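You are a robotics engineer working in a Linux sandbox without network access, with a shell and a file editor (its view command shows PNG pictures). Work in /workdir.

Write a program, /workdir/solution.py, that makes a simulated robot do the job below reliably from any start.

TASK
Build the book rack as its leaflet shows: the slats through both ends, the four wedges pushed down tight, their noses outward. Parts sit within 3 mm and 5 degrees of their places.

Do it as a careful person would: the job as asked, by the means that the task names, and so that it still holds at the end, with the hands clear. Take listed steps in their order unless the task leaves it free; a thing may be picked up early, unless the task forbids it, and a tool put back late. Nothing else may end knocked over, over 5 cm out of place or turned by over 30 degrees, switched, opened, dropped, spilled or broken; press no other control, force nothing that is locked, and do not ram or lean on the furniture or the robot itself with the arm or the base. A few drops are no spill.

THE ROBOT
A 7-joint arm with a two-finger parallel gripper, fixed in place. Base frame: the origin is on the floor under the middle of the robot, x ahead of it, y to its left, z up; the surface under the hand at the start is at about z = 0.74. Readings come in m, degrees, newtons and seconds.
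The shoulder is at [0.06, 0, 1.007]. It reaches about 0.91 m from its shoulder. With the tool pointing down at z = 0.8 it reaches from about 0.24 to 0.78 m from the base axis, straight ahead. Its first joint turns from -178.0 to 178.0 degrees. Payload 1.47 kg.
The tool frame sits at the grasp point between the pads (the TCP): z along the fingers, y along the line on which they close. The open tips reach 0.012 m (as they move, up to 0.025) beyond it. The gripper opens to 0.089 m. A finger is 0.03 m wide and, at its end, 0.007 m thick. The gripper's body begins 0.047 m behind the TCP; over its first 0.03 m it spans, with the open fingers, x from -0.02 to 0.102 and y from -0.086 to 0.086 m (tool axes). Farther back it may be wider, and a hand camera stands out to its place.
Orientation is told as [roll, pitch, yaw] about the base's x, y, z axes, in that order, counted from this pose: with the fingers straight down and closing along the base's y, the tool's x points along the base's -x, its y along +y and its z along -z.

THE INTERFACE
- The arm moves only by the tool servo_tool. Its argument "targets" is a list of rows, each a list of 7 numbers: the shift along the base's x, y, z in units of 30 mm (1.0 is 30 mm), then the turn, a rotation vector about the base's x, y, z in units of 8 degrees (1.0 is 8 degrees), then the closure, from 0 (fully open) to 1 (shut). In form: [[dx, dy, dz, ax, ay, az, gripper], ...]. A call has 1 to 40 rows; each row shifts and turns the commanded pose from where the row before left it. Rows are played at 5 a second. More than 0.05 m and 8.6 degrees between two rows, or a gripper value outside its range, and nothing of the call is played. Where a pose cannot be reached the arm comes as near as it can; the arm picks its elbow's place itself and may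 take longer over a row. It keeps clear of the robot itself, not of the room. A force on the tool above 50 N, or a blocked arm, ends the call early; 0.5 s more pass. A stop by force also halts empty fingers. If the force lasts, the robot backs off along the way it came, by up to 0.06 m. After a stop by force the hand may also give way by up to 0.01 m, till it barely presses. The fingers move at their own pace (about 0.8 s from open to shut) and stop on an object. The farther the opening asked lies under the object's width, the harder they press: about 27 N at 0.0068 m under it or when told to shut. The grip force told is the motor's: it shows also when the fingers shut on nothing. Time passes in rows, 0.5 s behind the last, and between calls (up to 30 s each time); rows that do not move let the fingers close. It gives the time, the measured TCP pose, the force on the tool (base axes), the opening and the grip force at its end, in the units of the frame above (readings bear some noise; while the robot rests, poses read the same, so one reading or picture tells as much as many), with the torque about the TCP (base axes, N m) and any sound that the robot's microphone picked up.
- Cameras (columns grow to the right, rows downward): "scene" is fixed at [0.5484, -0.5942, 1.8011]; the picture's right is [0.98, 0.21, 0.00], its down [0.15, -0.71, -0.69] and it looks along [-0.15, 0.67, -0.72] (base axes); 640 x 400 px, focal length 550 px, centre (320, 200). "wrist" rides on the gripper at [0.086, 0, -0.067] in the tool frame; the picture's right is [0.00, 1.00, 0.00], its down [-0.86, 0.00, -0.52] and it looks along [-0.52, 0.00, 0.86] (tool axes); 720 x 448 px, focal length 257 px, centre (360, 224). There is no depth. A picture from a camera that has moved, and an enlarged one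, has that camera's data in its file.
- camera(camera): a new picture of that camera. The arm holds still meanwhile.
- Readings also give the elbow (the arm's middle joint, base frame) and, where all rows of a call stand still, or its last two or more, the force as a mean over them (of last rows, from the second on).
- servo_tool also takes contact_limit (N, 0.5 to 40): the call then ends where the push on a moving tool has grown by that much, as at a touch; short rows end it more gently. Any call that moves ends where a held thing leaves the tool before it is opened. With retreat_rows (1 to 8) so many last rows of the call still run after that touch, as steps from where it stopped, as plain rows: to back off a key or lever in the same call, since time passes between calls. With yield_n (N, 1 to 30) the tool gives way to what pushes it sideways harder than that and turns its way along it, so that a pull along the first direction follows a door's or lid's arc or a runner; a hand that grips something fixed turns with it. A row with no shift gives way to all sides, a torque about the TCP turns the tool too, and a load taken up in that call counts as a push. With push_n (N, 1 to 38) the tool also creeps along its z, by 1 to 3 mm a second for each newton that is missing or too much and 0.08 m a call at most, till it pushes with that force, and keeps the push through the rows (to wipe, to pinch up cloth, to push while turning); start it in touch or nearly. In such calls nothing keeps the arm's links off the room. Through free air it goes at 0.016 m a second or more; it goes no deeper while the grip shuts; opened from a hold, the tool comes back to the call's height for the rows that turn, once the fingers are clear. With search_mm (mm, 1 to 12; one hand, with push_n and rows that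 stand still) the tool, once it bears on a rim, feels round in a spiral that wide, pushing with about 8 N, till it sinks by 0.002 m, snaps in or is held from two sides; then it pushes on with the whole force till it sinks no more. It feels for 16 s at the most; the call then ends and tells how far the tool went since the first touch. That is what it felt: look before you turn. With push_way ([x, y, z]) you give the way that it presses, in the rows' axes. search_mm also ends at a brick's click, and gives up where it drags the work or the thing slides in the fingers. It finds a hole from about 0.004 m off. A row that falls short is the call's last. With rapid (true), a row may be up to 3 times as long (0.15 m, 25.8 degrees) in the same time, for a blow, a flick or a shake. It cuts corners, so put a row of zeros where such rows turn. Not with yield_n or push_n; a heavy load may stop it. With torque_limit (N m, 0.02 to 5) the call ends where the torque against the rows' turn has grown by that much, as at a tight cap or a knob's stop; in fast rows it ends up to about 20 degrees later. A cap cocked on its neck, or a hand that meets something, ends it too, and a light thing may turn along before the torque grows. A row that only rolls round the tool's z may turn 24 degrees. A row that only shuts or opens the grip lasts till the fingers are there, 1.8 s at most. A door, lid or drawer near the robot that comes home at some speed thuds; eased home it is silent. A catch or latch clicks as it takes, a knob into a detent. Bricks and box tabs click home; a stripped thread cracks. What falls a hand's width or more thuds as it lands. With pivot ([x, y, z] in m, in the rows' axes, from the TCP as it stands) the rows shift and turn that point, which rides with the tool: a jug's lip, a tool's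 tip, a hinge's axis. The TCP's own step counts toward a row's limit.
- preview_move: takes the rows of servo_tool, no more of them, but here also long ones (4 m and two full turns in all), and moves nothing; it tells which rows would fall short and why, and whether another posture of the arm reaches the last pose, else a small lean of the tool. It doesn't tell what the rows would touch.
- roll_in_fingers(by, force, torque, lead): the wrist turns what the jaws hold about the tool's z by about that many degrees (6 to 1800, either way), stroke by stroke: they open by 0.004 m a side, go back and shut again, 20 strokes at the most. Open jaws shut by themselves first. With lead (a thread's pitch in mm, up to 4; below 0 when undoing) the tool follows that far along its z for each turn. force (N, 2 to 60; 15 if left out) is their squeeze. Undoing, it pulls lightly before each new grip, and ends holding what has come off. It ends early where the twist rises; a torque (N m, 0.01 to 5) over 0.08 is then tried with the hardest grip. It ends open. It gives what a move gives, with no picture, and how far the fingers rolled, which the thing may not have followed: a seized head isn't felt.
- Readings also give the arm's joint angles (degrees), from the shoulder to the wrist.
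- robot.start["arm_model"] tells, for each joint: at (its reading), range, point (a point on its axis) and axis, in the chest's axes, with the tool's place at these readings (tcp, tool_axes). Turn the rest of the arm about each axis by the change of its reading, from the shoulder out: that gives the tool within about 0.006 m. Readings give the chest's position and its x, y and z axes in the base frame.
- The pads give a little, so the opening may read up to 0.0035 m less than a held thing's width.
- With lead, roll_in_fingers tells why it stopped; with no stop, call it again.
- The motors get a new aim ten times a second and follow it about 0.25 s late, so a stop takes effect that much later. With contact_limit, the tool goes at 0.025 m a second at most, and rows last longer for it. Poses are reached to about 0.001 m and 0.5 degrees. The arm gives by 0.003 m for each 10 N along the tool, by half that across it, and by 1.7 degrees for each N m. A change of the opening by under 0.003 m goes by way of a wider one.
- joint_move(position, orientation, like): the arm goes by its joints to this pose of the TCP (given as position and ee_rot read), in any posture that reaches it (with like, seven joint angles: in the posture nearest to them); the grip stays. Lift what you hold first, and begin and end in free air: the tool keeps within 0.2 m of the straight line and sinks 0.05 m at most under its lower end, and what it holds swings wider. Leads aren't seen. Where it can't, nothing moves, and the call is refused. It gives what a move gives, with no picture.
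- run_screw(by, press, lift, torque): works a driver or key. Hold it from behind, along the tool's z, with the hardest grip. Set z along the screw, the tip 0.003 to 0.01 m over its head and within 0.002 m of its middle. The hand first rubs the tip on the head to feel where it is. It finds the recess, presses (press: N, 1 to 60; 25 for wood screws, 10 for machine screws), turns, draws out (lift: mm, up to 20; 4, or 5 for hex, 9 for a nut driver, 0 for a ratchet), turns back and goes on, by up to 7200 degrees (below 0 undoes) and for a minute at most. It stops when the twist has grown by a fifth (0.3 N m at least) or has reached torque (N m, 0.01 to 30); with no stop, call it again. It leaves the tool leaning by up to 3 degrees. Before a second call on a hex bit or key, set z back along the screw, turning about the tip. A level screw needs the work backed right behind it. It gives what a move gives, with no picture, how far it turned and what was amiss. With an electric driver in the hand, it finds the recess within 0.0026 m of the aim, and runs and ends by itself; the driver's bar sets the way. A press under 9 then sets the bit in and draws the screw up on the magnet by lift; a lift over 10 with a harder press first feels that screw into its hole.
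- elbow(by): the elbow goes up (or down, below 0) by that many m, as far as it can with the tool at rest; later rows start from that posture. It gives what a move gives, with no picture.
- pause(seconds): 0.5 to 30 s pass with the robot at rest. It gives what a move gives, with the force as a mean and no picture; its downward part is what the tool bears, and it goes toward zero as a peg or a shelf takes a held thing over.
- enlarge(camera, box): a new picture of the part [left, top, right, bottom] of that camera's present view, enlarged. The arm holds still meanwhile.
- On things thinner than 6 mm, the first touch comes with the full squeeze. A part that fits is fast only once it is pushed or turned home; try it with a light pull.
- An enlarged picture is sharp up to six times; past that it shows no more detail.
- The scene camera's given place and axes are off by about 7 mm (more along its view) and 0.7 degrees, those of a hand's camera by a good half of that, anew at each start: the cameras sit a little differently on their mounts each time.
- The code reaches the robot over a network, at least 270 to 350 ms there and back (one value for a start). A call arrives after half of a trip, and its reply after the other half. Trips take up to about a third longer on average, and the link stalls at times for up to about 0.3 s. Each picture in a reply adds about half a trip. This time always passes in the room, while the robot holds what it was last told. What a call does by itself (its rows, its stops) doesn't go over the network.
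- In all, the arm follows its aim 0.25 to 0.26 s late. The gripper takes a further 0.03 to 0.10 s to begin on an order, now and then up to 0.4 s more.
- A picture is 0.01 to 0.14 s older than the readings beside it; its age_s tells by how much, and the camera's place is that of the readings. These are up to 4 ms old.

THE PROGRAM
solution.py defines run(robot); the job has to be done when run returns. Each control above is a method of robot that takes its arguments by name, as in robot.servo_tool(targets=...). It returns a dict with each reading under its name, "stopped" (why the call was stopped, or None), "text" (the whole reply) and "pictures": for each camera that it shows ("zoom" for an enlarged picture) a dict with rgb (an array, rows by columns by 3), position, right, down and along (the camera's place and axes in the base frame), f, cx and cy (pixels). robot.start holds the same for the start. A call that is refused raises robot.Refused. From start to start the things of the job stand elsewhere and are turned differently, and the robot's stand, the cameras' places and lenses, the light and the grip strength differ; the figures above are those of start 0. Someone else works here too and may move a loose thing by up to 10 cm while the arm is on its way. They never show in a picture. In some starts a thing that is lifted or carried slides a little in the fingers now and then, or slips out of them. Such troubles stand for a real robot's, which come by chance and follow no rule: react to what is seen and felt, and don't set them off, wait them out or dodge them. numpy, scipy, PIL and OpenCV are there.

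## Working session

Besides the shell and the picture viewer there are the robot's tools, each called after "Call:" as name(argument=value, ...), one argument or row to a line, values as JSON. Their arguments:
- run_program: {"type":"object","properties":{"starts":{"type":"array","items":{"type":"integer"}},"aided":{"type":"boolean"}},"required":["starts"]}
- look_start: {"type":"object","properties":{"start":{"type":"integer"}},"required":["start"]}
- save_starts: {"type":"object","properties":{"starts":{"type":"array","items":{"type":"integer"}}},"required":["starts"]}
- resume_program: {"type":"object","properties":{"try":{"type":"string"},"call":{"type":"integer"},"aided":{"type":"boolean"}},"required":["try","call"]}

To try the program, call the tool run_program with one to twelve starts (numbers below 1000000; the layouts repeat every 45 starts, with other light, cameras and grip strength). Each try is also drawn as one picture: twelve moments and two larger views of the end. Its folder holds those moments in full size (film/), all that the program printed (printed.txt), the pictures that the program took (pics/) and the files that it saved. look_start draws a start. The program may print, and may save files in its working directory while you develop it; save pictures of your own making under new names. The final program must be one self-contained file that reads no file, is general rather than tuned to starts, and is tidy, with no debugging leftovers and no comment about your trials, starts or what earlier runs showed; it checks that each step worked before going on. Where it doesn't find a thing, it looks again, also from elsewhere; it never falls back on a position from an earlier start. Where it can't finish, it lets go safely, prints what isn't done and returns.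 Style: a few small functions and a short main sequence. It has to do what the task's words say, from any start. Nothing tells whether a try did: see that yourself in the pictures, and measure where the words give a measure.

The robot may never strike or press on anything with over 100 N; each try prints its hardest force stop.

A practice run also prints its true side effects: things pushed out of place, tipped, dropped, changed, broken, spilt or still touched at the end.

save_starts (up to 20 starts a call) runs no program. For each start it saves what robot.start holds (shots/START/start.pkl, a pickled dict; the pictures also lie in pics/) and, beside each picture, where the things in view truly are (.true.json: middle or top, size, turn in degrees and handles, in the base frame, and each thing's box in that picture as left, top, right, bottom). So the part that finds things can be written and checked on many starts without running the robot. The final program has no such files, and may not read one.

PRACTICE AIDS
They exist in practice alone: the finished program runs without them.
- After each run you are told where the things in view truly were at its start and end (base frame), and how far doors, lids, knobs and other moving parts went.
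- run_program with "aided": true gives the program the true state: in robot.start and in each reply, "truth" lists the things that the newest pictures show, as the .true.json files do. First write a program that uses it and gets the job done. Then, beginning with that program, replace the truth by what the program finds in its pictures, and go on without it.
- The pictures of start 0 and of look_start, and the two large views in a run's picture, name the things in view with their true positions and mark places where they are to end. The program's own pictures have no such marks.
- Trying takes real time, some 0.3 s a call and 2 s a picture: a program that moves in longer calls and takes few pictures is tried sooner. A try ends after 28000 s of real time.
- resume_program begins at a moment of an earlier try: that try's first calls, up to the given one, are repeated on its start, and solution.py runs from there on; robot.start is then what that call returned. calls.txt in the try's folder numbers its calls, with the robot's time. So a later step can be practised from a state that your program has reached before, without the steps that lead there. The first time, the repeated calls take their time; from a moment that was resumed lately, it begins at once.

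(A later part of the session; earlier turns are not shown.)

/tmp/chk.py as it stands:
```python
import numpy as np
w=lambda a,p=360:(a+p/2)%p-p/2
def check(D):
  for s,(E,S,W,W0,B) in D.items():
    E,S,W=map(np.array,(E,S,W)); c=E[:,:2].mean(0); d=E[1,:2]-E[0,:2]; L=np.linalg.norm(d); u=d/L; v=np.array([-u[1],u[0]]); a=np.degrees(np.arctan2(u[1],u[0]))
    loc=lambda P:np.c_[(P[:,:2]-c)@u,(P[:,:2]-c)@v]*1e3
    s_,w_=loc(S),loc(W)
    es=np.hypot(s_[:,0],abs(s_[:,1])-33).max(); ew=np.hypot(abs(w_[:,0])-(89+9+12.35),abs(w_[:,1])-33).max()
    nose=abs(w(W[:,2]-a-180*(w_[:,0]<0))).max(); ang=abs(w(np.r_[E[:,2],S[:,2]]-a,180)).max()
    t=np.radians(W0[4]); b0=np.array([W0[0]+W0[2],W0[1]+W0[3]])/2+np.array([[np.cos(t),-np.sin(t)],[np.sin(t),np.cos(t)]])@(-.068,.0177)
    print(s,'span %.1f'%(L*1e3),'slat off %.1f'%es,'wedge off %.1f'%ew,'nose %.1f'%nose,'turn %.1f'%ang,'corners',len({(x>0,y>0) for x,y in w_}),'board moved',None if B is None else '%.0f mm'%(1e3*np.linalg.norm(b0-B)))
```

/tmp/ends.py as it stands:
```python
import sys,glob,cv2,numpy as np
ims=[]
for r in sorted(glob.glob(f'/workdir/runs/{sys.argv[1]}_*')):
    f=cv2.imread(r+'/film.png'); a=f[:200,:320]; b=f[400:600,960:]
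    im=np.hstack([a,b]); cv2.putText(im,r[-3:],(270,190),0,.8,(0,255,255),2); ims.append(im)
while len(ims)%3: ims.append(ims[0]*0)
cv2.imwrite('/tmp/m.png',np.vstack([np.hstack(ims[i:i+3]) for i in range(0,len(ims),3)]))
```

Call:
run_program(
  starts=[552,553,554,555,556,557,558,559,560,561,562,563],
)

```text
start 552: the program ran to its end; ended at 981 s after 483 calls; force stops 0; side effects: none; picture: runs/072_start552/film.png
truly, at the start (base frame, m): rack end middle [0.332, 0.421, 0.802], turned 170.0 degrees; rack end middle [0.454, 0.219, 0.811], turned 129.0 degrees; slat middle [0.104, 0.626, 0.767], turned 24.0 degrees; slat middle [0.091, 0.388, 0.751], turned 134.0 degrees; wedge middle [0.482, 0.067, 0.782], turned -50.0 degrees; wedge middle [0.525, 0.102, 0.782], turned -50.0 degrees; wedge middle [0.567, 0.137, 0.782], turned -50.0 degrees; wedge middle [0.609, 0.172, 0.782], turned -50.0 degrees; slat board middle [0.121, 0.588, 0.75], turned -66.0 degrees; duster middle [-0.115, 0.732, 0.758], its own corners [[-0.116, 0.819, 0.741], [-0.004, 0.764, 0.753], [-0.161, 0.6, 0.741], [-0.22, 0.778, 0.741]], 34% lying open
truly, at the end (base frame, m): rack end middle [0.242, 0.324, 0.802], turned -154.0 degrees; rack end middle [0.402, 0.402, 0.802], turned -154.0 degrees; slat middle [0.308, 0.393, 0.785], turned 26.0 degrees; slat middle [0.337, 0.333, 0.785], turned 26.0 degrees; wedge middle [0.238, 0.285, 0.793], turned -154.0 degrees; wedge middle [0.209, 0.344, 0.793], turned -154.0 degrees; wedge middle [0.407, 0.441, 0.793], turned 26.0 degrees; wedge middle [0.436, 0.381, 0.793], turned 26.0 degrees; slat board middle [0.121, 0.588, 0.75], turned -66.0 degrees; wedge board middle [0.515, 0.182, 0.759], turned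 -51.0 degrees; book rack leaflet middle [0.561, 0.641, 0.873], turned -40.0 degrees
the first slat: the fingers met something on their way to a slat
The rack is built.

start 553: the program ran to its end; ended at 919 s after 439 calls; force stops 0; side effects: none; picture: runs/072_start553/film.png
truly, at the start (base frame, m): rack end middle [0.324, 0.29, 0.802], turned 50.0 degrees; rack end middle [0.551, 0.197, 0.807], turned -147.0 degrees; slat middle [0.241, 0.528, 0.755], turned 143.0 degrees; slat middle [0.37, 0.559, 0.752], turned 134.0 degrees; wedge middle [0.648, 0.018, 0.782], turned -35.0 degrees; wedge middle [0.68, 0.063, 0.782], turned -35.0 degrees; wedge middle [0.712, 0.108, 0.782], turned -35.0 degrees; wedge middle [0.743, 0.153, 0.782], turned -35.0 degrees; wedge board middle [0.651, 0.139, 0.759], turned -35.0 degrees
truly, at the end (base frame, m): rack end middle [0.314, 0.322, 0.802], turned 19.0 degrees; rack end middle [0.481, 0.381, 0.802], turned -161.0 degrees; slat middle [0.387, 0.383, 0.785], turned -161.0 degrees; slat middle [0.408, 0.321, 0.785], turned -161.0 degrees; wedge middle [0.304, 0.284, 0.793], turned -161.0 degrees; wedge middle [0.282, 0.347, 0.793], turned -161.0 degrees; wedge middle [0.49, 0.42, 0.793], turned 19.0 degrees; wedge middle [0.512, 0.358, 0.793], turned 19.0 degrees; slat board middle [0.183, 0.553, 0.75], turned -37.0 degrees; book rack leaflet middle [0.602, 0.685, 0.873], turned -40.0 degrees; wedge board middle [0.65, 0.139, 0.759], turned -35.0 degrees
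the first slat: the fingers missed a slat
The rack is built.

start 554: the program ran to its end; ended at 1083 s after 515 calls; force stops 0; side effects: none; picture: runs/072_start554/film.png
truly, at the start (base frame, m): rack end middle [0.299, 0.319, 0.802], turned -46.0 degrees; rack end middle [0.41, 0.223, 0.802], turned 53.0 degrees; slat middle [0.219, 0.488, 0.746], turned -131.0 degrees; slat middle [0.156, 0.555, 0.767], turned 43.0 degrees; wedge middle [0.568, 0.033, 0.782], turned -49.0 degrees; wedge middle [0.61, 0.069, 0.782], turned -49.0 degrees; wedge middle [0.651, 0.105, 0.782], turned -49.0 degrees; wedge middle [0.693, 0.141, 0.782], turned -49.0 degrees; slat board middle [0.128, 0.586, 0.75], turned -47.0 degrees
truly, at the end (base frame, m): rack end middle [0.506, 0.387, 0.802], turned -47.0 degrees; rack end middle [0.386, 0.518, 0.802], turned 133.0 degrees; slat middle [0.422, 0.43, 0.785], turned 133.0 degrees; slat middle [0.471, 0.475, 0.785], turned 133.0 degrees; wedge middle [0.348, 0.511, 0.793], turned 133.0 degrees; wedge middle [0.396, 0.556, 0.793], turned 133.0 degrees; wedge middle [0.545, 0.394, 0.793], turned -47.0 degrees; wedge middle [0.497, 0.349, 0.793], turned -47.0 degrees; book rack leaflet middle [0.553, 0.634, 0.873], turned -52.0 degrees; slat board middle [0.128, 0.586, 0.75], turned -47.0 degrees; wedge board middle [0.599, 0.15, 0.759], turned -49.0 degrees
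the second wedge: it slipped out of the fingers
The rack is built.

start 555: the program ran to its end; ended at 981 s after 502 calls; force stops 0; side effects: none; picture: runs/072_start555/film.png
truly, at the start (base frame, m): rack end middle [0.415, 0.313, 0.802], turned -22.0 degrees; rack end middle [0.49, 0.104, 0.811], turned 173.0 degrees; slat middle [0.08, 0.602, 0.767], turned 45.0 degrees; slat middle [0.235, 0.54, 0.753], turned -101.0 degrees; wedge middle [0.568, 0.037, 0.782], turned -37.0 degrees; wedge middle [0.601, 0.081, 0.782], turned -37.0 degrees; wedge middle [0.634, 0.125, 0.782], turned -37.0 degrees; wedge middle [0.668, 0.168, 0.782], turned -37.0 degrees; slat board middle [0.109, 0.572, 0.75], turned -45.0 degrees
truly, at the end (base frame, m): rack end middle [0.326, 0.233, 0.802], turned -95.0 degrees; rack end middle [0.341, 0.41, 0.802], turned -95.0 degrees; slat middle [0.301, 0.324, 0.785], turned 85.0 degrees; slat middle [0.366, 0.319, 0.785], turned 85.0 degrees; wedge middle [0.357, 0.209, 0.793], turned -95.0 degrees; wedge middle [0.292, 0.214, 0.793], turned -95.0 degrees; wedge middle [0.31, 0.434, 0.793], turned 85.0 degrees; wedge middle [0.375, 0.429, 0.793], turned 85.0 degrees; wedge board middle [0.574, 0.158, 0.759], turned -38.0 degrees; book rack leaflet middle [0.591, 0.603, 0.873], turned -43.0 degrees; slat board middle [0.109, 0.572, 0.75], turned -45.0 degrees
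the second slat: it slipped out of the fingers
the second end: an end is not in the fingers as it was
The rack is built.

start 556: the program ran to its end; ended at 832 s after 424 calls; force stops 0; side effects: none; picture: runs/072_start556/film.png
truly, at the start (base frame, m): rack end middle [0.349, 0.523, 0.802], turned 61.0 degrees; rack end middle [0.528, 0.426, 0.802], turned 96.0 degrees; slat middle [0.113, 0.63, 0.767], turned 44.0 degrees; slat middle [0.254, 0.315, 0.746], turned 108.0 degrees; wedge middle [0.579, 0.034, 0.782], turned -49.0 degrees; wedge middle [0.62, 0.07, 0.782], turned -49.0 degrees; wedge middle [0.662, 0.106, 0.782], turned -49.0 degrees; wedge middle [0.703, 0.142, 0.782], turned -49.0 degrees; wedge board middle [0.61, 0.15, 0.759], turned -49.0 degrees
truly, at the end (base frame, m): rack end middle [0.496, 0.389, 0.802], turned 63.0 degrees; rack end middle [0.414, 0.232, 0.802], turned 63.0 degrees; slat middle [0.426, 0.326, 0.785], turned 63.0 degrees; slat middle [0.484, 0.295, 0.785], turned -117.0 degrees; wedge middle [0.433, 0.198, 0.793], turned -117.0 degrees; wedge middle [0.375, 0.228, 0.793], turned -117.0 degrees; wedge middle [0.476, 0.424, 0.793], turned 63.0 degrees; wedge middle [0.534, 0.394, 0.793], turned 63.0 degrees; wedge board middle [0.61, 0.151, 0.759], turned -49.0 degrees; book rack leaflet middle [0.614, 0.678, 0.873], turned -36.0 degrees
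The rack is built.

start 557: the program ran to its end; ended at 853 s after 428 calls; force stops 0; side effects: none; picture: runs/072_start557/film.png
truly, at the start (base frame, m): rack end middle [0.377, 0.424, 0.802], turned 123.0 degrees; rack end middle [0.404, 0.219, 0.811], turned -133.0 degrees; slat middle [0.066, 0.594, 0.767], turned 71.0 degrees; slat middle [0.146, 0.567, 0.767], turned 71.0 degrees; wedge middle [0.443, 0.095, 0.782], turned -51.0 degrees; wedge middle [0.486, 0.13, 0.782], turned -51.0 degrees; wedge middle [0.528, 0.164, 0.782], turned -51.0 degrees; wedge middle [0.571, 0.199, 0.782], turned -51.0 degrees; slat board middle [0.106, 0.58, 0.75], turned -19.0 degrees
truly, at the end (base frame, m): rack end middle [0.246, 0.421, 0.802], turned -173.0 degrees; rack end middle [0.423, 0.444, 0.802], turned -173.0 degrees; slat middle [0.33, 0.465, 0.785], turned 7.0 degrees; slat middle [0.339, 0.4, 0.785], turned 7.0 degrees; wedge middle [0.23, 0.385, 0.793], turned -173.0 degrees; wedge middle [0.221, 0.451, 0.793], turned -173.0 degrees; wedge middle [0.44, 0.48, 0.793], turned 7.0 degrees; wedge middle [0.448, 0.414, 0.793], turned 7.0 degrees; slat board middle [0.106, 0.58, 0.75], turned -19.0 degrees; book rack leaflet middle [0.448, 0.768, 0.873], turned -51.0 degrees; wedge board middle [0.477, 0.211, 0.759], turned -51.0 degrees
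The rack is built.

start 558: the program ran to its end; ended at 821 s after 416 calls; force stops 0; side effects: none; picture: runs/072_start558/film.png
truly, at the start (base frame, m): rack end middle [0.488, 0.451, 0.802], turned 165.0 degrees; rack end middle [0.594, 0.309, 0.811], turned -5.0 degrees; slat middle [0.204, 0.467, 0.746], turned 34.0 degrees; slat middle [0.118, 0.595, 0.767], turned 48.0 degrees; wedge middle [0.549, 0.097, 0.782], turned -42.0 degrees; wedge middle [0.586, 0.138, 0.782], turned -42.0 degrees; wedge middle [0.622, 0.179, 0.782], turned -42.0 degrees; wedge middle [0.659, 0.22, 0.782], turned -42.0 degrees; slat board middle [0.087, 0.623, 0.75], turned -42.0 degrees
truly, at the end (base frame, m): rack end middle [0.342, 0.261, 0.802], turned -107.0 degrees; rack end middle [0.393, 0.432, 0.802], turned 73.0 degrees; slat middle [0.399, 0.337, 0.785], turned 73.0 degrees; slat middle [0.336, 0.356, 0.785], turned 73.0 degrees; wedge middle [0.368, 0.231, 0.793], turned -107.0 degrees; wedge middle [0.305, 0.25, 0.793], turned -107.0 degrees; wedge middle [0.367, 0.462, 0.793], turned 73.0 degrees; wedge middle [0.43, 0.443, 0.793], turned 73.0 degrees; wedge board middle [0.565, 0.217, 0.759], turned -42.0 degrees; book rack leaflet middle [0.581, 0.654, 0.873], turned -46.0 degrees
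The rack is built.

start 559: the program ran to its end; ended at 918 s after 453 calls; force stops 0; side effects: none; picture: runs/072_start559/film.png
truly, at the start (base frame, m): rack end middle [0.355, 0.41, 0.802], turned -125.0 degrees; rack end middle [0.452, 0.145, 0.807], turned 158.0 degrees; slat middle [0.15, 0.6, 0.767], turned 45.0 degrees; slat middle [0.28, 0.322, 0.746], turned -38.0 degrees; wedge middle [0.61, 0.036, 0.782], turned -41.0 degrees; wedge middle [0.646, 0.077, 0.782], turned -41.0 degrees; wedge middle [0.682, 0.118, 0.782], turned -41.0 degrees; wedge middle [0.719, 0.16, 0.782], turned -41.0 degrees; wedge board middle [0.625, 0.155, 0.759], turned -41.0 degrees
truly, at the end (base frame, m): rack end middle [0.55, 0.336, 0.802], turned -40.0 degrees; rack end middle [0.415, 0.452, 0.802], turned -40.0 degrees; slat middle [0.504, 0.419, 0.785], turned -40.0 degrees; slat middle [0.461, 0.369, 0.785], turned -40.0 degrees; wedge middle [0.588, 0.347, 0.793], turned -40.0 degrees; wedge middle [0.545, 0.297, 0.793], turned -40.0 degrees; wedge middle [0.377, 0.441, 0.793], turned 140.0 degrees; wedge middle [0.42, 0.49, 0.793], turned 140.0 degrees; book rack leaflet middle [0.602, 0.684, 0.873], turned -47.0 degrees; wedge board middle [0.626, 0.157, 0.759], turned -41.0 degrees; slat board middle [0.18, 0.571, 0.75], turned -45.0 degrees
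the first slat: the fingers met something on their way to a slat
The rack is built.

start 560: the program ran to its end; ended at 937 s after 457 calls; force stops 0; side effects: none; picture: runs/072_start560/film.png
truly, at the start (base frame, m): rack end middle [0.353, 0.61, 0.802], turned -65.0 degrees; rack end middle [0.312, 0.378, 0.802], turned 144.0 degrees; slat middle [0.145, 0.72, 0.767], turned 47.0 degrees; slat middle [0.206, 0.663, 0.767], turned 47.0 degrees; wedge middle [0.576, 0.148, 0.782], turned -53.0 degrees; wedge middle [0.62, 0.18, 0.782], turned -53.0 degrees; wedge middle [0.665, 0.213, 0.782], turned -53.0 degrees; wedge middle [0.709, 0.246, 0.782], turned -53.0 degrees; wedge board middle [0.616, 0.261, 0.759], turned -53.0 degrees
truly, at the end (base frame, m): rack end middle [0.462, 0.44, 0.802], turned 14.0 degrees; rack end middle [0.289, 0.396, 0.802], turned -166.0 degrees; slat middle [0.367, 0.45, 0.785], turned 14.0 degrees; slat middle [0.384, 0.386, 0.785], turned 14.0 degrees; wedge middle [0.277, 0.359, 0.793], turned -166.0 degrees; wedge middle [0.26, 0.422, 0.793], turned -166.0 degrees; wedge middle [0.474, 0.477, 0.793], turned 14.0 degrees; wedge middle [0.491, 0.413, 0.793], turned 14.0 degrees; wedge board middle [0.619, 0.264, 0.759], turned -53.0 degrees; slat board middle [0.175, 0.691, 0.75], turned -43.0 degrees; book rack leaflet middle [0.619, 0.738, 0.873], turned -48.0 degrees
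The rack is built.

start 561: the program ran to its end; ended at 1132 s after 540 calls; force stops 0; side effects: none; picture: runs/072_start561/film.png
truly, at the start (base frame, m): rack end middle [0.382, 0.426, 0.802], turned -44.0 degrees; rack end middle [0.591, 0.365, 0.807], turned -125.0 degrees; slat middle [0.237, 0.637, 0.767], turned 25.0 degrees; slat middle [0.272, 0.561, 0.767], turned 25.0 degrees; wedge middle [0.621, 0.097, 0.782], turned -42.0 degrees; wedge middle [0.658, 0.137, 0.782], turned -42.0 degrees; wedge middle [0.695, 0.178, 0.782], turned -42.0 degrees; wedge middle [0.732, 0.219, 0.782], turned -42.0 degrees; slat board middle [0.255, 0.599, 0.75], turned -65.0 degrees
truly, at the end (base frame, m): rack end middle [0.263, 0.419, 0.802], turned -42.0 degrees; rack end middle [0.395, 0.3, 0.802], turned -42.0 degrees; slat middle [0.351, 0.384, 0.785], turned -42.0 degrees; slat middle [0.307, 0.335, 0.785], turned -42.0 degrees; wedge middle [0.225, 0.408, 0.793], turned 138.0 degrees; wedge middle [0.269, 0.458, 0.793], turned 138.0 degrees; wedge middle [0.433, 0.31, 0.793], turned -42.0 degrees; wedge middle [0.389, 0.261, 0.793], turned -42.0 degrees; slat board middle [0.255, 0.599, 0.75], turned -65.0 degrees; wedge board middle [0.638, 0.217, 0.759], turned -42.0 degrees
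the first wedge: it slipped out of the fingers
The rack is built.

start 562: the program ran to its end; ended at 866 s after 432 calls; force stops 0; side effects: none; picture: runs/072_start562/film.png
truly, at the start (base frame, m): rack end middle [0.405, 0.397, 0.802], turned -92.0 degrees; rack end middle [0.432, 0.132, 0.811], turned 158.0 degrees; slat middle [0.119, 0.549, 0.767], turned 44.0 degrees; slat middle [0.177, 0.489, 0.767], turned 44.0 degrees; wedge middle [0.531, 0.01, 0.782], turned -37.0 degrees; wedge middle [0.564, 0.054, 0.782], turned -37.0 degrees; wedge middle [0.597, 0.098, 0.782], turned -37.0 degrees; wedge middle [0.629, 0.142, 0.782], turned -37.0 degrees; slat board middle [0.148, 0.519, 0.75], turned -46.0 degrees
truly, at the end (base frame, m): rack end middle [0.266, 0.344, 0.802], turned -169.0 degrees; rack end middle [0.44, 0.378, 0.802], turned -169.0 degrees; slat middle [0.347, 0.394, 0.785], turned 11.0 degrees; slat middle [0.359, 0.329, 0.785], turned 11.0 degrees; wedge middle [0.251, 0.308, 0.793], turned -169.0 degrees; wedge middle [0.239, 0.372, 0.793], turned -169.0 degrees; wedge middle [0.455, 0.415, 0.793], turned 11.0 degrees; wedge middle [0.468, 0.35, 0.793], turned 11.0 degrees; slat board middle [0.148, 0.519, 0.75], turned -46.0 degrees; book rack leaflet middle [0.573, 0.648, 0.873], turned -32.0 degrees; wedge board middle [0.535, 0.13, 0.759], turned -37.0 degrees
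The rack is built.

start 563: the program ran to its end; ended at 1034 s after 528 calls; force stops 0; side effects: none; picture: runs/072_start563/film.png
truly, at the start (base frame, m): rack end middle [0.307, 0.461, 0.802], turned -154.0 degrees; rack end middle [0.446, 0.114, 0.807], turned 101.0 degrees; slat middle [0.109, 0.621, 0.767], turned 44.0 degrees; slat middle [0.16, 0.367, 0.751], turned -67.0 degrees; wedge middle [0.568, 0.001, 0.782], turned -43.0 degrees; wedge middle [0.605, 0.041, 0.782], turned -43.0 degrees; wedge middle [0.642, 0.082, 0.782], turned -43.0 degrees; wedge middle [0.68, 0.122, 0.782], turned -43.0 degrees; book rack leaflet middle [0.592, 0.632, 0.873], turned -42.0 degrees
truly, at the end (base frame, m): rack end middle [0.508, 0.347, 0.802], turned -39.0 degrees; rack end middle [0.369, 0.458, 0.802], turned 141.0 degrees; slat middle [0.418, 0.377, 0.785], turned -39.0 degrees; slat middle [0.459, 0.428, 0.785], turned 141.0 degrees; wedge middle [0.545, 0.359, 0.793], turned -39.0 degrees; wedge middle [0.504, 0.308, 0.793], turned -39.0 degrees; wedge middle [0.332, 0.446, 0.793], turned 141.0 degrees; wedge middle [0.372, 0.496, 0.793], turned 141.0 degrees; book rack leaflet middle [0.592, 0.632, 0.873], turned -42.0 degrees; wedge board middle [0.586, 0.122, 0.759], turned -42.0 degrees; slat board middle [0.138, 0.591, 0.75], turned -46.0 degrees
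the first slat: the slat is not home
the second slat: the slat is not home
The rack is built.
```

```bash
cd /tmp; cat > f72.py <<'E'
from chk import check
check({
552:([(.242,.324,-154),(.402,.402,-154)],[(.308,.393,26),(.337,.333,26)],[(.238,.285,-154),(.209,.344,-154),(.407,.441,26),(.436,.381,26)],(.482,.067,.609,.172,-50),(.515,.182)),
553:([(.314,.322,19),(.481,.381,-161)],[(.387,.383,-161),(.408,.321,-161)],[(.304,.284,-161),(.282,.347,-161),(.49,.42,19),(.512,.358,19)],(.648,.018,.743,.153,-35),(.65,.139)),
554:([(.506,.387,-47),(.386,.518,133)],[(.422,.43,133),(.471,.475,133)],[(.348,.511,133),(.396,.556,133),(.545,.394,-47),(.497,.349,-47)],(.568,.033,.693,.141,-49),(.599,.15)),
555:([(.326,.233,-95),(.341,.41,-95)],[(.301,.324,85),(.366,.319,85)],[(.357,.209,-95),(.292,.214,-95),(.31,.434,85),(.375,.429,85)],(.568,.037,.668,.168,-37),(.574,.158)),
556:([(.496,.389,63),(.414,.232,63)],[(.426,.326,63),(.484,.295,-117)],[(.433,.198,-117),(.375,.228,-117),(.476,.424,63),(.534,.394,63)],(.579,.034,.703,.142,-49),(.61,.151)),
557:([(.246,.421,-173),(.423,.444,-173)],[(.33,.465,7),(.339,.4,7)],[(.23,.385,-173),(.221,.451,-173),(.44,.48,7),(.448,.414,7)],(.443,.095,.571,.199,-51),(.477,.211)),
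558:([(.342,.261,-107),(.393,.432,73)],[(.399,.337,73),(.336,.356,73)],[(.368,.231,-107),(.305,.25,-107),(.367,.462,73),(.43,.443,73)],(.549,.097,.659,.22,-42),(.565,.217)),
559:([(.55,.336,-40),(.415,.452,-40)],[(.504,.419,-40),(.461,.369,-40)],[(.588,.347,-40),(.545,.297,-40),(.377,.441,140),(.42,.49,140)],(.61,.036,.719,.16,-41),(.626,.157)),
560:([(.462,.44,14),(.289,.396,-166)],[(.367,.45,14),(.384,.386,14)],[(.277,.359,-166),(.26,.422,-166),(.474,.477,14),(.491,.413,14)],(.576,.148,.709,.246,-53),(.619,.264)),
561:([(.263,.419,-42),(.395,.3,-42)],[(.351,.384,-42),(.307,.335,-42)],[(.225,.408,138),(.269,.458,138),(.433,.31,-42),(.389,.261,-42)],(.621,.097,.732,.219,-42),(.638,.217)),
562:([(.266,.344,-169),(.44,.378,-169)],[(.347,.394,11),(.359,.329,11)],[(.251,.308,-169),(.239,.372,-169),(.455,.415,11),(.468,.35,11)],(.531,.01,.629,.142,-37),(.535,.13)),
563:([(.508,.347,-39),(.369,.458,141)],[(.418,.377,-39),(.459,.428,141)],[(.545,.359,-39),(.504,.308,-39),(.332,.446,141),(.372,.496,141)],(.568,.001,.68,.122,-43),(.586,.122)),
})
E
python3 f72.py; rm -f m.png; python3 ends.py 072
```

```text
552 span 178.0 slat off 0.6 wedge off 0.8 nose 0.0 turn 0.0 corners 4 board moved 1 mm
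553 span 177.1 slat off 0.8 wedge off 1.2 nose 0.5 turn 0.5 corners 4 board moved 0 mm
554 span 177.7 slat off 0.7 wedge off 1.0 nose 0.5 turn 0.5 corners 4 board moved 0 mm
555 span 177.6 slat off 0.5 wedge off 0.8 nose 0.2 turn 0.2 corners 4 board moved 1 mm
556 span 177.1 slat off 0.3 wedge off 1.6 nose 0.6 turn 0.6 corners 4 board moved 0 mm
557 span 178.5 slat off 0.3 wedge off 0.9 nose 0.4 turn 0.4 corners 4 board moved 1 mm
558 span 178.4 slat off 0.1 wedge off 0.7 nose 0.4 turn 0.4 corners 4 board moved 0 mm
559 span 178.0 slat off 0.0 wedge off 1.0 nose 0.7 turn 0.7 corners 4 board moved 2 mm
560 span 178.5 slat off 0.4 wedge off 0.9 nose 0.3 turn 0.3 corners 4 board moved 4 mm
561 span 177.7 slat off 0.1 wedge off 0.9 nose 0.0 turn 0.0 corners 4 board moved 0 mm
562 span 177.3 slat off 0.7 wedge off 0.7 nose 0.1 turn 0.1 corners 4 board moved 2 mm
563 span 177.9 slat off 0.3 wedge off 1.4 nose 0.4 turn 0.4 corners 4 board moved 1 mm
```

View /tmp/m.png

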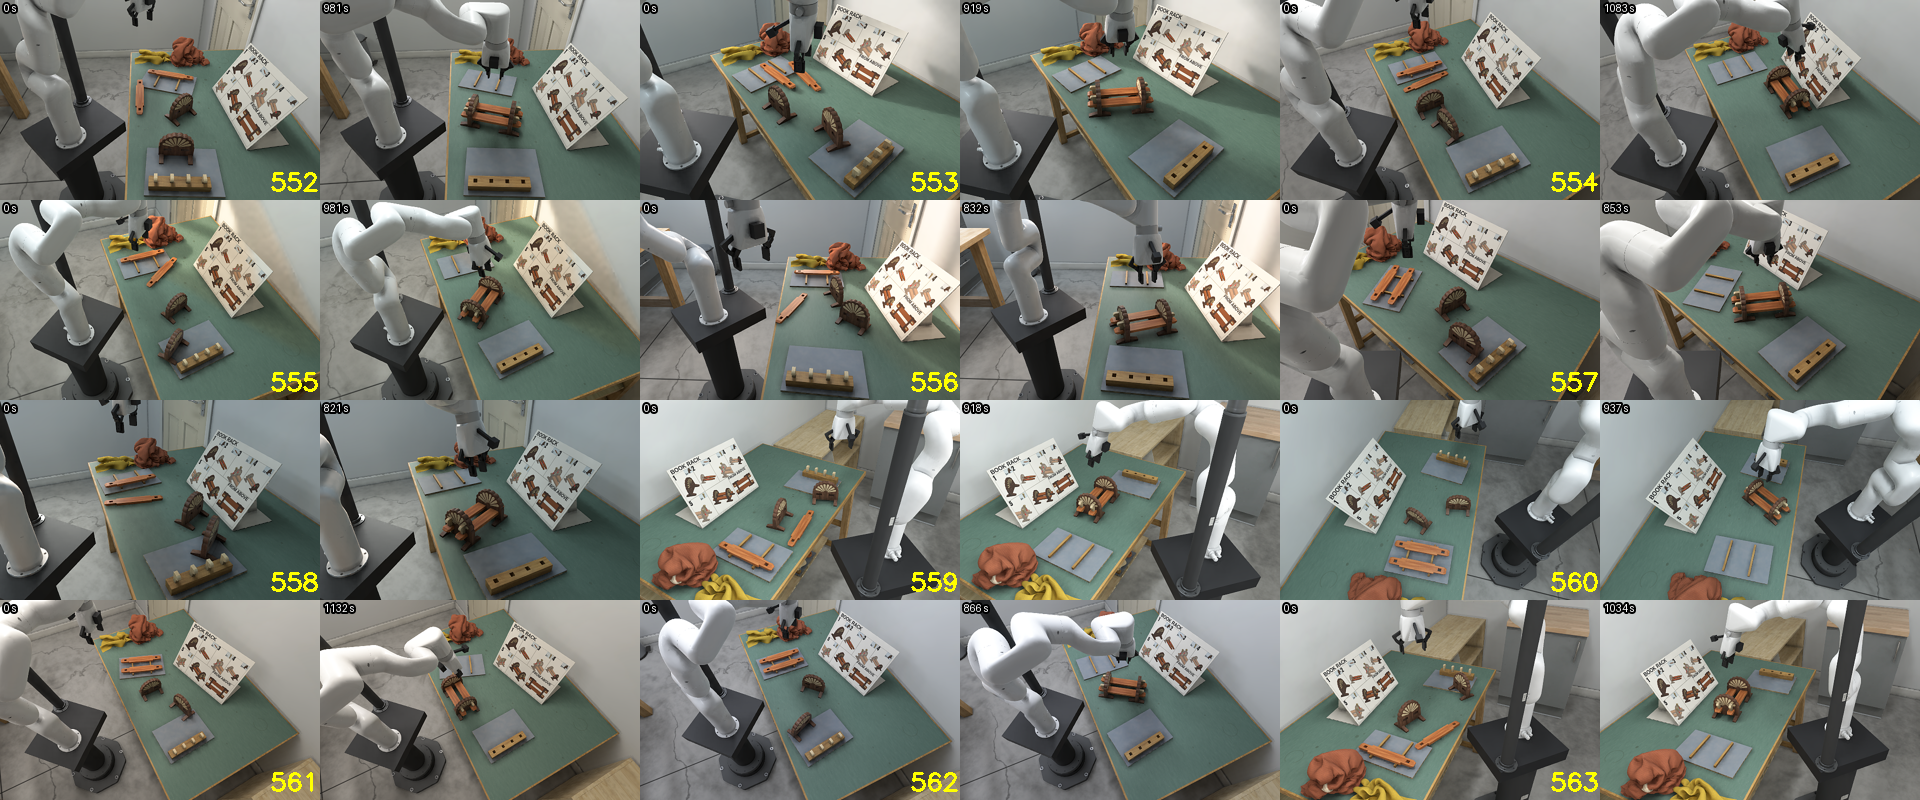

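Call:
run_program(
  starts=[564,565,566,567,568,569,570,571,572,573,574],
)

```text
start 564: the program ran to its end; ended at 955 s after 479 calls; force stops 0; side effects: none; picture: runs/073_start564/film.png
truly, at the start (base frame, m): rack end middle [0.457, 0.557, 0.802], turned -104.0 degrees; rack end middle [0.692, 0.29, 0.811], turned 158.0 degrees; slat middle [0.223, 0.673, 0.767], turned 47.0 degrees; slat middle [0.285, 0.616, 0.767], turned 47.0 degrees; wedge middle [0.691, 0.069, 0.782], turned -39.0 degrees; wedge middle [0.725, 0.112, 0.782], turned -39.0 degrees; wedge middle [0.759, 0.155, 0.782], turned -39.0 degrees; wedge middle [0.794, 0.198, 0.782], turned -39.0 degrees
truly, at the end (base frame, m): rack end middle [0.3, 0.466, 0.802], turned -37.0 degrees; rack end middle [0.442, 0.359, 0.802], turned 143.0 degrees; slat middle [0.391, 0.439, 0.785], turned -37.0 degrees; slat middle [0.351, 0.386, 0.785], turned -37.0 degrees; wedge middle [0.263, 0.453, 0.793], turned 143.0 degrees; wedge middle [0.303, 0.506, 0.793], turned 143.0 degrees; wedge middle [0.479, 0.372, 0.793], turned -37.0 degrees; wedge middle [0.438, 0.319, 0.793], turned -37.0 degrees; slat board middle [0.254, 0.645, 0.75], turned -43.0 degrees
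The rack is built.

start 565: the program ran to its end; ended at 979 s after 493 calls; force stops 0; side effects: none; picture: runs/073_start565/film.png
truly, at the start (base frame, m): rack end middle [0.465, 0.519, 0.802], turned 113.0 degrees; rack end middle [0.252, 0.446, 0.802], turned -16.0 degrees; slat middle [0.104, 0.755, 0.767], turned 45.0 degrees; slat middle [0.18, 0.622, 0.751], turned 45.0 degrees; wedge middle [0.532, 0.161, 0.782], turned -39.0 degrees; wedge middle [0.567, 0.204, 0.782], turned -39.0 degrees; wedge middle [0.601, 0.247, 0.782], turned -39.0 degrees; wedge middle [0.635, 0.29, 0.782], turned -39.0 degrees; wedge board middle [0.542, 0.281, 0.759], turned -39.0 degrees
truly, at the end (base frame, m): rack end middle [0.42, 0.401, 0.802], turned 114.0 degrees; rack end middle [0.348, 0.563, 0.802], turned -66.0 degrees; slat middle [0.354, 0.469, 0.785], turned 114.0 degrees; slat middle [0.414, 0.495, 0.785], turned -66.0 degrees; wedge middle [0.458, 0.394, 0.793], turned -66.0 degrees; wedge middle [0.398, 0.368, 0.793], turned -66.0 degrees; wedge middle [0.309, 0.57, 0.793], turned 114.0 degrees; wedge middle [0.369, 0.596, 0.793], turned 114.0 degrees; wedge board middle [0.543, 0.282, 0.759], turned -39.0 degrees; book rack leaflet middle [0.592, 0.758, 0.873], turned -56.0 degrees; slat board middle [0.133, 0.725, 0.75], turned -45.0 degrees
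the first slat: an end is not where it was
The rack is built.

start 566: the program ran to its end; ended at 929 s after 467 calls; force stops 0; side effects: none; picture: runs/073_start566/film.png
truly, at the start (base frame, m): rack end middle [0.447, 0.448, 0.802], turned -150.0 degrees; rack end middle [0.523, 0.304, 0.807], turned 134.0 degrees; slat middle [0.069, 0.661, 0.767], turned 45.0 degrees; slat middle [0.206, 0.315, 0.746], turned 120.0 degrees; wedge middle [0.518, 0.039, 0.782], turned -37.0 degrees; wedge middle [0.551, 0.083, 0.782], turned -37.0 degrees; wedge middle [0.584, 0.127, 0.782], turned -37.0 degrees; wedge middle [0.617, 0.171, 0.782], turned -37.0 degrees; wedge board middle [0.524, 0.16, 0.759], turned -37.0 degrees
truly, at the end (base frame, m): rack end middle [0.312, 0.343, 0.802], turned -60.0 degrees; rack end middle [0.222, 0.497, 0.802], turned 120.0 degrees; slat middle [0.295, 0.437, 0.785], turned 120.0 degrees; slat middle [0.238, 0.403, 0.785], turned 120.0 degrees; wedge middle [0.183, 0.499, 0.793], turned 120.0 degrees; wedge middle [0.24, 0.532, 0.793], turned 120.0 degrees; wedge middle [0.351, 0.341, 0.793], turned -60.0 degrees; wedge middle [0.294, 0.308, 0.793], turned -60.0 degrees; slat board middle [0.099, 0.631, 0.75], turned -45.0 degrees; book rack leaflet middle [0.559, 0.668, 0.873], turned -43.0 degrees
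the second end: an end is not where it was
The rack is built.

start 567: the program ran to its end; ended at 907 s after 459 calls; force stops 0; side effects: none; picture: runs/073_start567/film.png
truly, at the start (base frame, m): rack end middle [0.226, 0.471, 0.802], turned -129.0 degrees; rack end middle [0.408, 0.349, 0.807], turned -15.0 degrees; slat middle [0.024, 0.68, 0.767], turned 47.0 degrees; slat middle [0.385, 0.574, 0.746], turned -59.0 degrees; wedge middle [0.496, 0.16, 0.782], turned -50.0 degrees; wedge middle [0.538, 0.196, 0.782], turned -50.0 degrees; wedge middle [0.58, 0.231, 0.782], turned -50.0 degrees; wedge middle [0.622, 0.267, 0.782], turned -50.0 degrees; wedge board middle [0.528, 0.276, 0.759], turned -50.0 degrees
truly, at the end (base frame, m): rack end middle [0.36, 0.358, 0.802], turned -52.0 degrees; rack end middle [0.251, 0.498, 0.802], turned 128.0 degrees; slat middle [0.28, 0.408, 0.785], turned 128.0 degrees; slat middle [0.332, 0.448, 0.785], turned -52.0 degrees; wedge middle [0.4, 0.361, 0.793], turned -52.0 degrees; wedge middle [0.347, 0.321, 0.793], turned -52.0 degrees; wedge middle [0.212, 0.495, 0.793], turned 128.0 degrees; wedge middle [0.264, 0.535, 0.793], turned 128.0 degrees; wedge board middle [0.529, 0.277, 0.759], turned -49.0 degrees; book rack leaflet middle [0.544, 0.732, 0.873], turned -47.0 degrees; slat board middle [0.055, 0.652, 0.75], turned -43.0 degrees
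the first end: an end is not where it was
The rack is built.

start 568: the program ran to its end; ended at 1167 s after 589 calls; force stops 0; side effects: none; picture: runs/073_start568/film.png
truly, at the start (base frame, m): rack end middle [0.24, 0.298, 0.802], turned -156.0 degrees; rack end middle [0.426, 0.214, 0.811], turned -36.0 degrees; slat middle [0.199, 0.555, 0.746], turned 47.0 degrees; slat middle [0.098, 0.571, 0.767], turned 44.0 degrees; wedge middle [0.52, 0.051, 0.782], turned -22.0 degrees; wedge middle [0.54, 0.102, 0.782], turned -22.0 degrees; wedge middle [0.561, 0.153, 0.782], turned -22.0 degrees; wedge middle [0.581, 0.204, 0.782], turned -22.0 degrees
truly, at the end (base frame, m): rack end middle [0.176, 0.364, 0.802], turned 35.0 degrees; rack end middle [0.321, 0.467, 0.802], turned 35.0 degrees; slat middle [0.267, 0.389, 0.785], turned -145.0 degrees; slat middle [0.229, 0.442, 0.785], turned 35.0 degrees; wedge middle [0.177, 0.325, 0.793], turned -145.0 degrees; wedge middle [0.139, 0.378, 0.793], turned -145.0 degrees; wedge middle [0.319, 0.507, 0.793], turned 35.0 degrees; wedge middle [0.357, 0.453, 0.793], turned 35.0 degrees; slat board middle [0.068, 0.601, 0.75], turned -46.0 degrees; book rack leaflet middle [0.501, 0.714, 0.873], turned -63.0 degrees
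the first slat: the slat does not go into its mortise
the first slat: the slat does not go into its mortise
The rack is built.

start 569: the program ran to its end; ended at 859 s after 449 calls; force stops 0; side effects: none; picture: runs/073_start569/film.png
truly, at the start (base frame, m): rack end middle [0.423, 0.285, 0.802], turned 151.0 degrees; rack end middle [0.644, 0.242, 0.811], turned -72.0 degrees; slat middle [0.269, 0.58, 0.767], turned 63.0 degrees; slat middle [0.344, 0.542, 0.767], turned 63.0 degrees; wedge middle [0.633, 0.052, 0.782], turned -45.0 degrees; wedge middle [0.672, 0.091, 0.782], turned -45.0 degrees; wedge middle [0.711, 0.13, 0.782], turned -45.0 degrees; wedge middle [0.749, 0.169, 0.782], turned -45.0 degrees; slat board middle [0.306, 0.561, 0.75], turned -27.0 degrees; duster middle [0.061, 0.696, 0.758], its own corners [[0.061, 0.784, 0.741], [0.173, 0.729, 0.753], [0.015, 0.564, 0.741], [-0.043, 0.742, 0.741]], 34% lying open
truly, at the end (base frame, m): rack end middle [0.428, 0.245, 0.802], turned 76.0 degrees; rack end middle [0.471, 0.417, 0.802], turned -104.0 degrees; slat middle [0.418, 0.339, 0.785], turned 76.0 degrees; slat middle [0.481, 0.323, 0.785], turned 76.0 degrees; wedge middle [0.455, 0.216, 0.793], turned -104.0 degrees; wedge middle [0.391, 0.232, 0.793], turned -104.0 degrees; wedge middle [0.444, 0.446, 0.793], turned 76.0 degrees; wedge middle [0.508, 0.43, 0.793], turned 76.0 degrees; wedge board middle [0.657, 0.174, 0.759], turned -45.0 degrees; slat board middle [0.306, 0.561, 0.75], turned -27.0 degrees; book rack leaflet middle [0.711, 0.586, 0.873], turned -48.0 degrees
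The rack is built.

start 570: the program ran to its end; ended at 928 s after 463 calls; force stops 0; side effects: none; picture: runs/073_start570/film.png
truly, at the start (base frame, m): rack end middle [0.37, 0.329, 0.802], turned 121.0 degrees; rack end middle [0.524, 0.204, 0.807], turned 104.0 degrees; slat middle [0.272, 0.452, 0.75], turned 61.0 degrees; slat middle [0.234, 0.557, 0.767], turned 41.0 degrees; wedge middle [0.6, 0.009, 0.782], turned -49.0 degrees; wedge middle [0.642, 0.045, 0.782], turned -49.0 degrees; wedge middle [0.683, 0.081, 0.782], turned -49.0 degrees; wedge middle [0.724, 0.118, 0.782], turned -49.0 degrees; wedge board middle [0.631, 0.125, 0.759], turned -49.0 degrees
truly, at the end (base frame, m): rack end middle [0.329, 0.275, 0.802], turned 67.0 degrees; rack end middle [0.398, 0.439, 0.802], turned 67.0 degrees; slat middle [0.394, 0.345, 0.785], turned -113.0 degrees; slat middle [0.333, 0.37, 0.785], turned 67.0 degrees; wedge middle [0.351, 0.243, 0.793], turned -113.0 degrees; wedge middle [0.291, 0.268, 0.793], turned -113.0 degrees; wedge middle [0.376, 0.472, 0.793], turned 67.0 degrees; wedge middle [0.437, 0.446, 0.793], turned 67.0 degrees; slat board middle [0.206, 0.589, 0.75], turned -49.0 degrees; book rack leaflet middle [0.589, 0.685, 0.873], turned -57.0 degrees; wedge board middle [0.63, 0.126, 0.759], turned -49.0 degrees
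the first end: an end is not where it was
The rack is built.

start 571: the program ran to its end; ended at 1298 s after 612 calls; force stops 0; side effects: none; picture: runs/073_start571/film.png
truly, at the start (base frame, m): rack end middle [0.246, 0.265, 0.802], turned -145.0 degrees; rack end middle [0.33, 0.423, 0.802], turned -78.0 degrees; slat middle [0.096, 0.556, 0.767], turned 61.0 degrees; slat middle [0.169, 0.516, 0.767], turned 61.0 degrees; wedge middle [0.552, 0.013, 0.782], turned -41.0 degrees; wedge middle [0.588, 0.055, 0.782], turned -41.0 degrees; wedge middle [0.624, 0.096, 0.782], turned -41.0 degrees; wedge middle [0.66, 0.138, 0.782], turned -41.0 degrees; wedge board middle [0.567, 0.133, 0.759], turned -41.0 degrees
truly, at the end (base frame, m): rack end middle [0.44, 0.384, 0.802], turned -56.0 degrees; rack end middle [0.341, 0.532, 0.802], turned -56.0 degrees; slat middle [0.418, 0.476, 0.785], turned -56.0 degrees; slat middle [0.363, 0.44, 0.785], turned -56.0 degrees; wedge middle [0.302, 0.532, 0.793], turned 124.0 degrees; wedge middle [0.357, 0.568, 0.793], turned 124.0 degrees; wedge middle [0.478, 0.384, 0.793], turned -56.0 degrees; wedge middle [0.424, 0.348, 0.793], turned -56.0 degrees; book rack leaflet middle [0.554, 0.59, 0.873], turned -57.0 degrees; slat board middle [0.133, 0.536, 0.75], turned -29.0 degrees
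the first slat: it slipped out of the fingers
the second wedge: it slipped out of the fingers
the second wedge: it slipped out of the fingers
The rack is built.

start 572: the program ran to its end; ended at 879 s after 451 calls; force stops 0; side effects: none; picture: runs/073_start572/film.png
truly, at the start (base frame, m): rack end middle [0.26, 0.509, 0.802], turned -11.0 degrees; rack end middle [0.577, 0.37, 0.811], turned 117.0 degrees; slat middle [0.133, 0.722, 0.767], turned 45.0 degrees; slat middle [0.193, 0.663, 0.767], turned 45.0 degrees; wedge middle [0.583, 0.176, 0.782], turned -46.0 degrees; wedge middle [0.622, 0.215, 0.782], turned -46.0 degrees; wedge middle [0.662, 0.253, 0.782], turned -46.0 degrees; wedge middle [0.701, 0.292, 0.782], turned -46.0 degrees; slat board middle [0.163, 0.692, 0.75], turned -45.0 degrees
truly, at the end (base frame, m): rack end middle [0.377, 0.362, 0.802], turned -84.0 degrees; rack end middle [0.359, 0.539, 0.802], turned 96.0 degrees; slat middle [0.335, 0.448, 0.785], turned 96.0 degrees; slat middle [0.401, 0.454, 0.785], turned 96.0 degrees; wedge middle [0.411, 0.344, 0.793], turned -84.0 degrees; wedge middle [0.346, 0.338, 0.793], turned -84.0 degrees; wedge middle [0.325, 0.558, 0.793], turned 96.0 degrees; wedge middle [0.39, 0.564, 0.793], turned 96.0 degrees; wedge board middle [0.606, 0.295, 0.759], turned -46.0 degrees; slat board middle [0.163, 0.692, 0.75], turned -45.0 degrees; book rack leaflet middle [0.657, 0.718, 0.873], turned -36.0 degrees
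the first end: an end is not where it was
The rack is built.

start 573: the program ran to its end; ended at 932 s after 472 calls; force stops 0; side effects: none; picture: runs/073_start573/film.png
truly, at the start (base frame, m): rack end middle [0.255, 0.283, 0.802], turned 16.0 degrees; rack end middle [0.458, 0.324, 0.802], turned 138.0 degrees; slat middle [0.046, 0.611, 0.767], turned 51.0 degrees; slat middle [0.292, 0.548, 0.751], turned 153.0 degrees; wedge middle [0.524, 0.058, 0.782], turned -47.0 degrees; wedge middle [0.564, 0.096, 0.782], turned -47.0 degrees; wedge middle [0.603, 0.134, 0.782], turned -47.0 degrees; wedge middle [0.643, 0.172, 0.782], turned -47.0 degrees; wedge board middle [0.55, 0.176, 0.759], turned -47.0 degrees
truly, at the end (base frame, m): rack end middle [0.355, 0.239, 0.802], turned 131.0 degrees; rack end middle [0.239, 0.374, 0.802], turned 131.0 degrees; slat middle [0.272, 0.285, 0.785], turned 131.0 degrees; slat middle [0.322, 0.328, 0.785], turned 131.0 degrees; wedge middle [0.394, 0.244, 0.793], turned -49.0 degrees; wedge middle [0.344, 0.201, 0.793], turned -49.0 degrees; wedge middle [0.201, 0.369, 0.793], turned 131.0 degrees; wedge middle [0.25, 0.412, 0.793], turned 131.0 degrees; wedge board middle [0.548, 0.175, 0.759], turned -47.0 degrees; book rack leaflet middle [0.521, 0.646, 0.873], turned -31.0 degrees; slat board middle [0.079, 0.585, 0.75], turned -39.0 degrees
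finding the parts: an end is not where it was
The rack is built.

start 574: the program ran to its end; ended at 1449 s after 686 calls; force stops 0; side effects: none; picture: runs/073_start574/film.png
truly, at the start (base frame, m): rack end middle [0.261, 0.262, 0.802], turned 122.0 degrees; rack end middle [0.483, 0.277, 0.807], turned 166.0 degrees; slat middle [0.083, 0.599, 0.767], turned 60.0 degrees; slat middle [0.156, 0.557, 0.767], turned 60.0 degrees; wedge middle [0.489, 0.047, 0.782], turned -51.0 degrees; wedge middle [0.531, 0.082, 0.782], turned -51.0 degrees; wedge middle [0.574, 0.117, 0.782], turned -51.0 degrees; wedge middle [0.616, 0.152, 0.782], turned -51.0 degrees; slat board middle [0.12, 0.578, 0.75], turned -30.0 degrees
truly, at the end (base frame, m): rack end middle [0.37, 0.5, 0.802], turned 137.0 degrees; rack end middle [0.5, 0.379, 0.802], turned 137.0 degrees; slat middle [0.458, 0.464, 0.785], turned 137.0 degrees; slat middle [0.413, 0.415, 0.785], turned -43.0 degrees; wedge middle [0.539, 0.388, 0.793], turned -43.0 degrees; wedge middle [0.493, 0.34, 0.793], turned -43.0 degrees; wedge middle [0.332, 0.491, 0.793], turned 137.0 degrees; wedge middle [0.378, 0.539, 0.793], turned 137.0 degrees; book rack leaflet middle [0.595, 0.624, 0.873], turned -43.0 degrees; wedge board middle [0.525, 0.163, 0.759], turned -49.0 degrees; slat board middle [0.12, 0.578, 0.75], turned -30.0 degrees
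the first slat: it slipped out of the fingers
the second slat: it slipped out of the fingers
the first wedge: it slipped out of the fingers
the third wedge: it slipped out of the fingers
The rack is built.
```

```bash
cd /tmp; cat > f73.py <<'E'
from chk import check
check({
564:([(.3,.466,-37),(.442,.359,143)],[(.391,.439,-37),(.351,.386,-37)],[(.263,.453,143),(.303,.506,143),(.479,.372,-37),(.438,.319,-37)],(.691,.069,.794,.198,-39),None),
565:([(.42,.401,114),(.348,.563,-66)],[(.354,.469,114),(.414,.495,-66)],[(.458,.394,-66),(.398,.368,-66),(.309,.57,114),(.369,.596,114)],(.532,.161,.635,.29,-39),(.543,.282)),
566:([(.312,.343,-60),(.222,.497,120)],[(.295,.437,120),(.238,.403,120)],[(.183,.499,120),(.24,.532,120),(.351,.341,-60),(.294,.308,-60)],(.518,.039,.617,.171,-37),None),
567:([(.36,.358,-52),(.251,.498,128)],[(.28,.408,128),(.332,.448,-52)],[(.4,.361,-52),(.347,.321,-52),(.212,.495,128),(.264,.535,128)],(.496,.16,.622,.267,-50),(.529,.277)),
568:([(.176,.364,35),(.321,.467,35)],[(.267,.389,-145),(.229,.442,35)],[(.177,.325,-145),(.139,.378,-145),(.319,.507,35),(.357,.453,35)],(.52,.051,.581,.204,-22),None),
569:([(.428,.245,76),(.471,.417,-104)],[(.418,.339,76),(.481,.323,76)],[(.455,.216,-104),(.391,.232,-104),(.444,.446,76),(.508,.43,76)],(.633,.052,.749,.169,-45),(.657,.174)),
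570:([(.329,.275,67),(.398,.439,67)],[(.394,.345,-113),(.333,.37,67)],[(.351,.243,-113),(.291,.268,-113),(.376,.472,67),(.437,.446,67)],(.6,.009,.724,.118,-49),(.63,.126)),
571:([(.44,.384,-56),(.341,.532,-56)],[(.418,.476,-56),(.363,.44,-56)],[(.302,.532,124),(.357,.568,124),(.478,.384,-56),(.424,.348,-56)],(.552,.013,.66,.138,-41),None),
572:([(.377,.362,-84),(.359,.539,96)],[(.335,.448,96),(.401,.454,96)],[(.411,.344,-84),(.346,.338,-84),(.325,.558,96),(.39,.564,96)],(.583,.176,.701,.292,-46),(.606,.295)),
573:([(.355,.239,131),(.239,.374,131)],[(.272,.285,131),(.322,.328,131)],[(.394,.244,-49),(.344,.201,-49),(.201,.369,131),(.25,.412,131)],(.524,.058,.643,.172,-47),(.548,.175)),
574:([(.37,.5,137),(.5,.379,137)],[(.458,.464,137),(.413,.415,-43)],[(.539,.388,-43),(.493,.34,-43),(.332,.491,137),(.378,.539,137)],(.489,.047,.616,.152,-51),(.525,.163)),
})
E
python3 f73.py; rm -f m.png; python3 ends.py 073
```

```text
564 span 177.8 slat off 0.2 wedge off 1.5 nose 0.0 turn 0.0 corners 4 board moved None
565 span 177.3 slat off 0.4 wedge off 1.1 nose 0.0 turn 0.0 corners 4 board moved 1 mm
566 span 178.4 slat off 0.6 wedge off 0.4 nose 0.3 turn 0.3 corners 4 board moved None
567 span 177.4 slat off 0.6 wedge off 0.7 nose 0.1 turn 0.1 corners 4 board moved 0 mm
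568 span 177.9 slat off 0.7 wedge off 0.8 nose 0.4 turn 0.4 corners 4 board moved None
569 span 177.3 slat off 0.5 wedge off 0.3 nose 0.0 turn 0.0 corners 4 board moved 3 mm
570 span 177.9 slat off 0.8 wedge off 0.7 nose 0.2 turn 0.2 corners 4 board moved 1 mm
571 span 178.1 slat off 0.4 wedge off 1.4 nose 0.2 turn 0.2 corners 4 board moved None
572 span 177.9 slat off 0.9 wedge off 1.5 nose 0.2 turn 0.2 corners 4 board moved 2 mm
573 span 178.0 slat off 0.0 wedge off 1.0 nose 0.3 turn 0.3 corners 4 board moved 3 mm
574 span 177.6 slat off 0.6 wedge off 1.3 nose 0.1 turn 0.1 corners 4 board moved 2 mm
```

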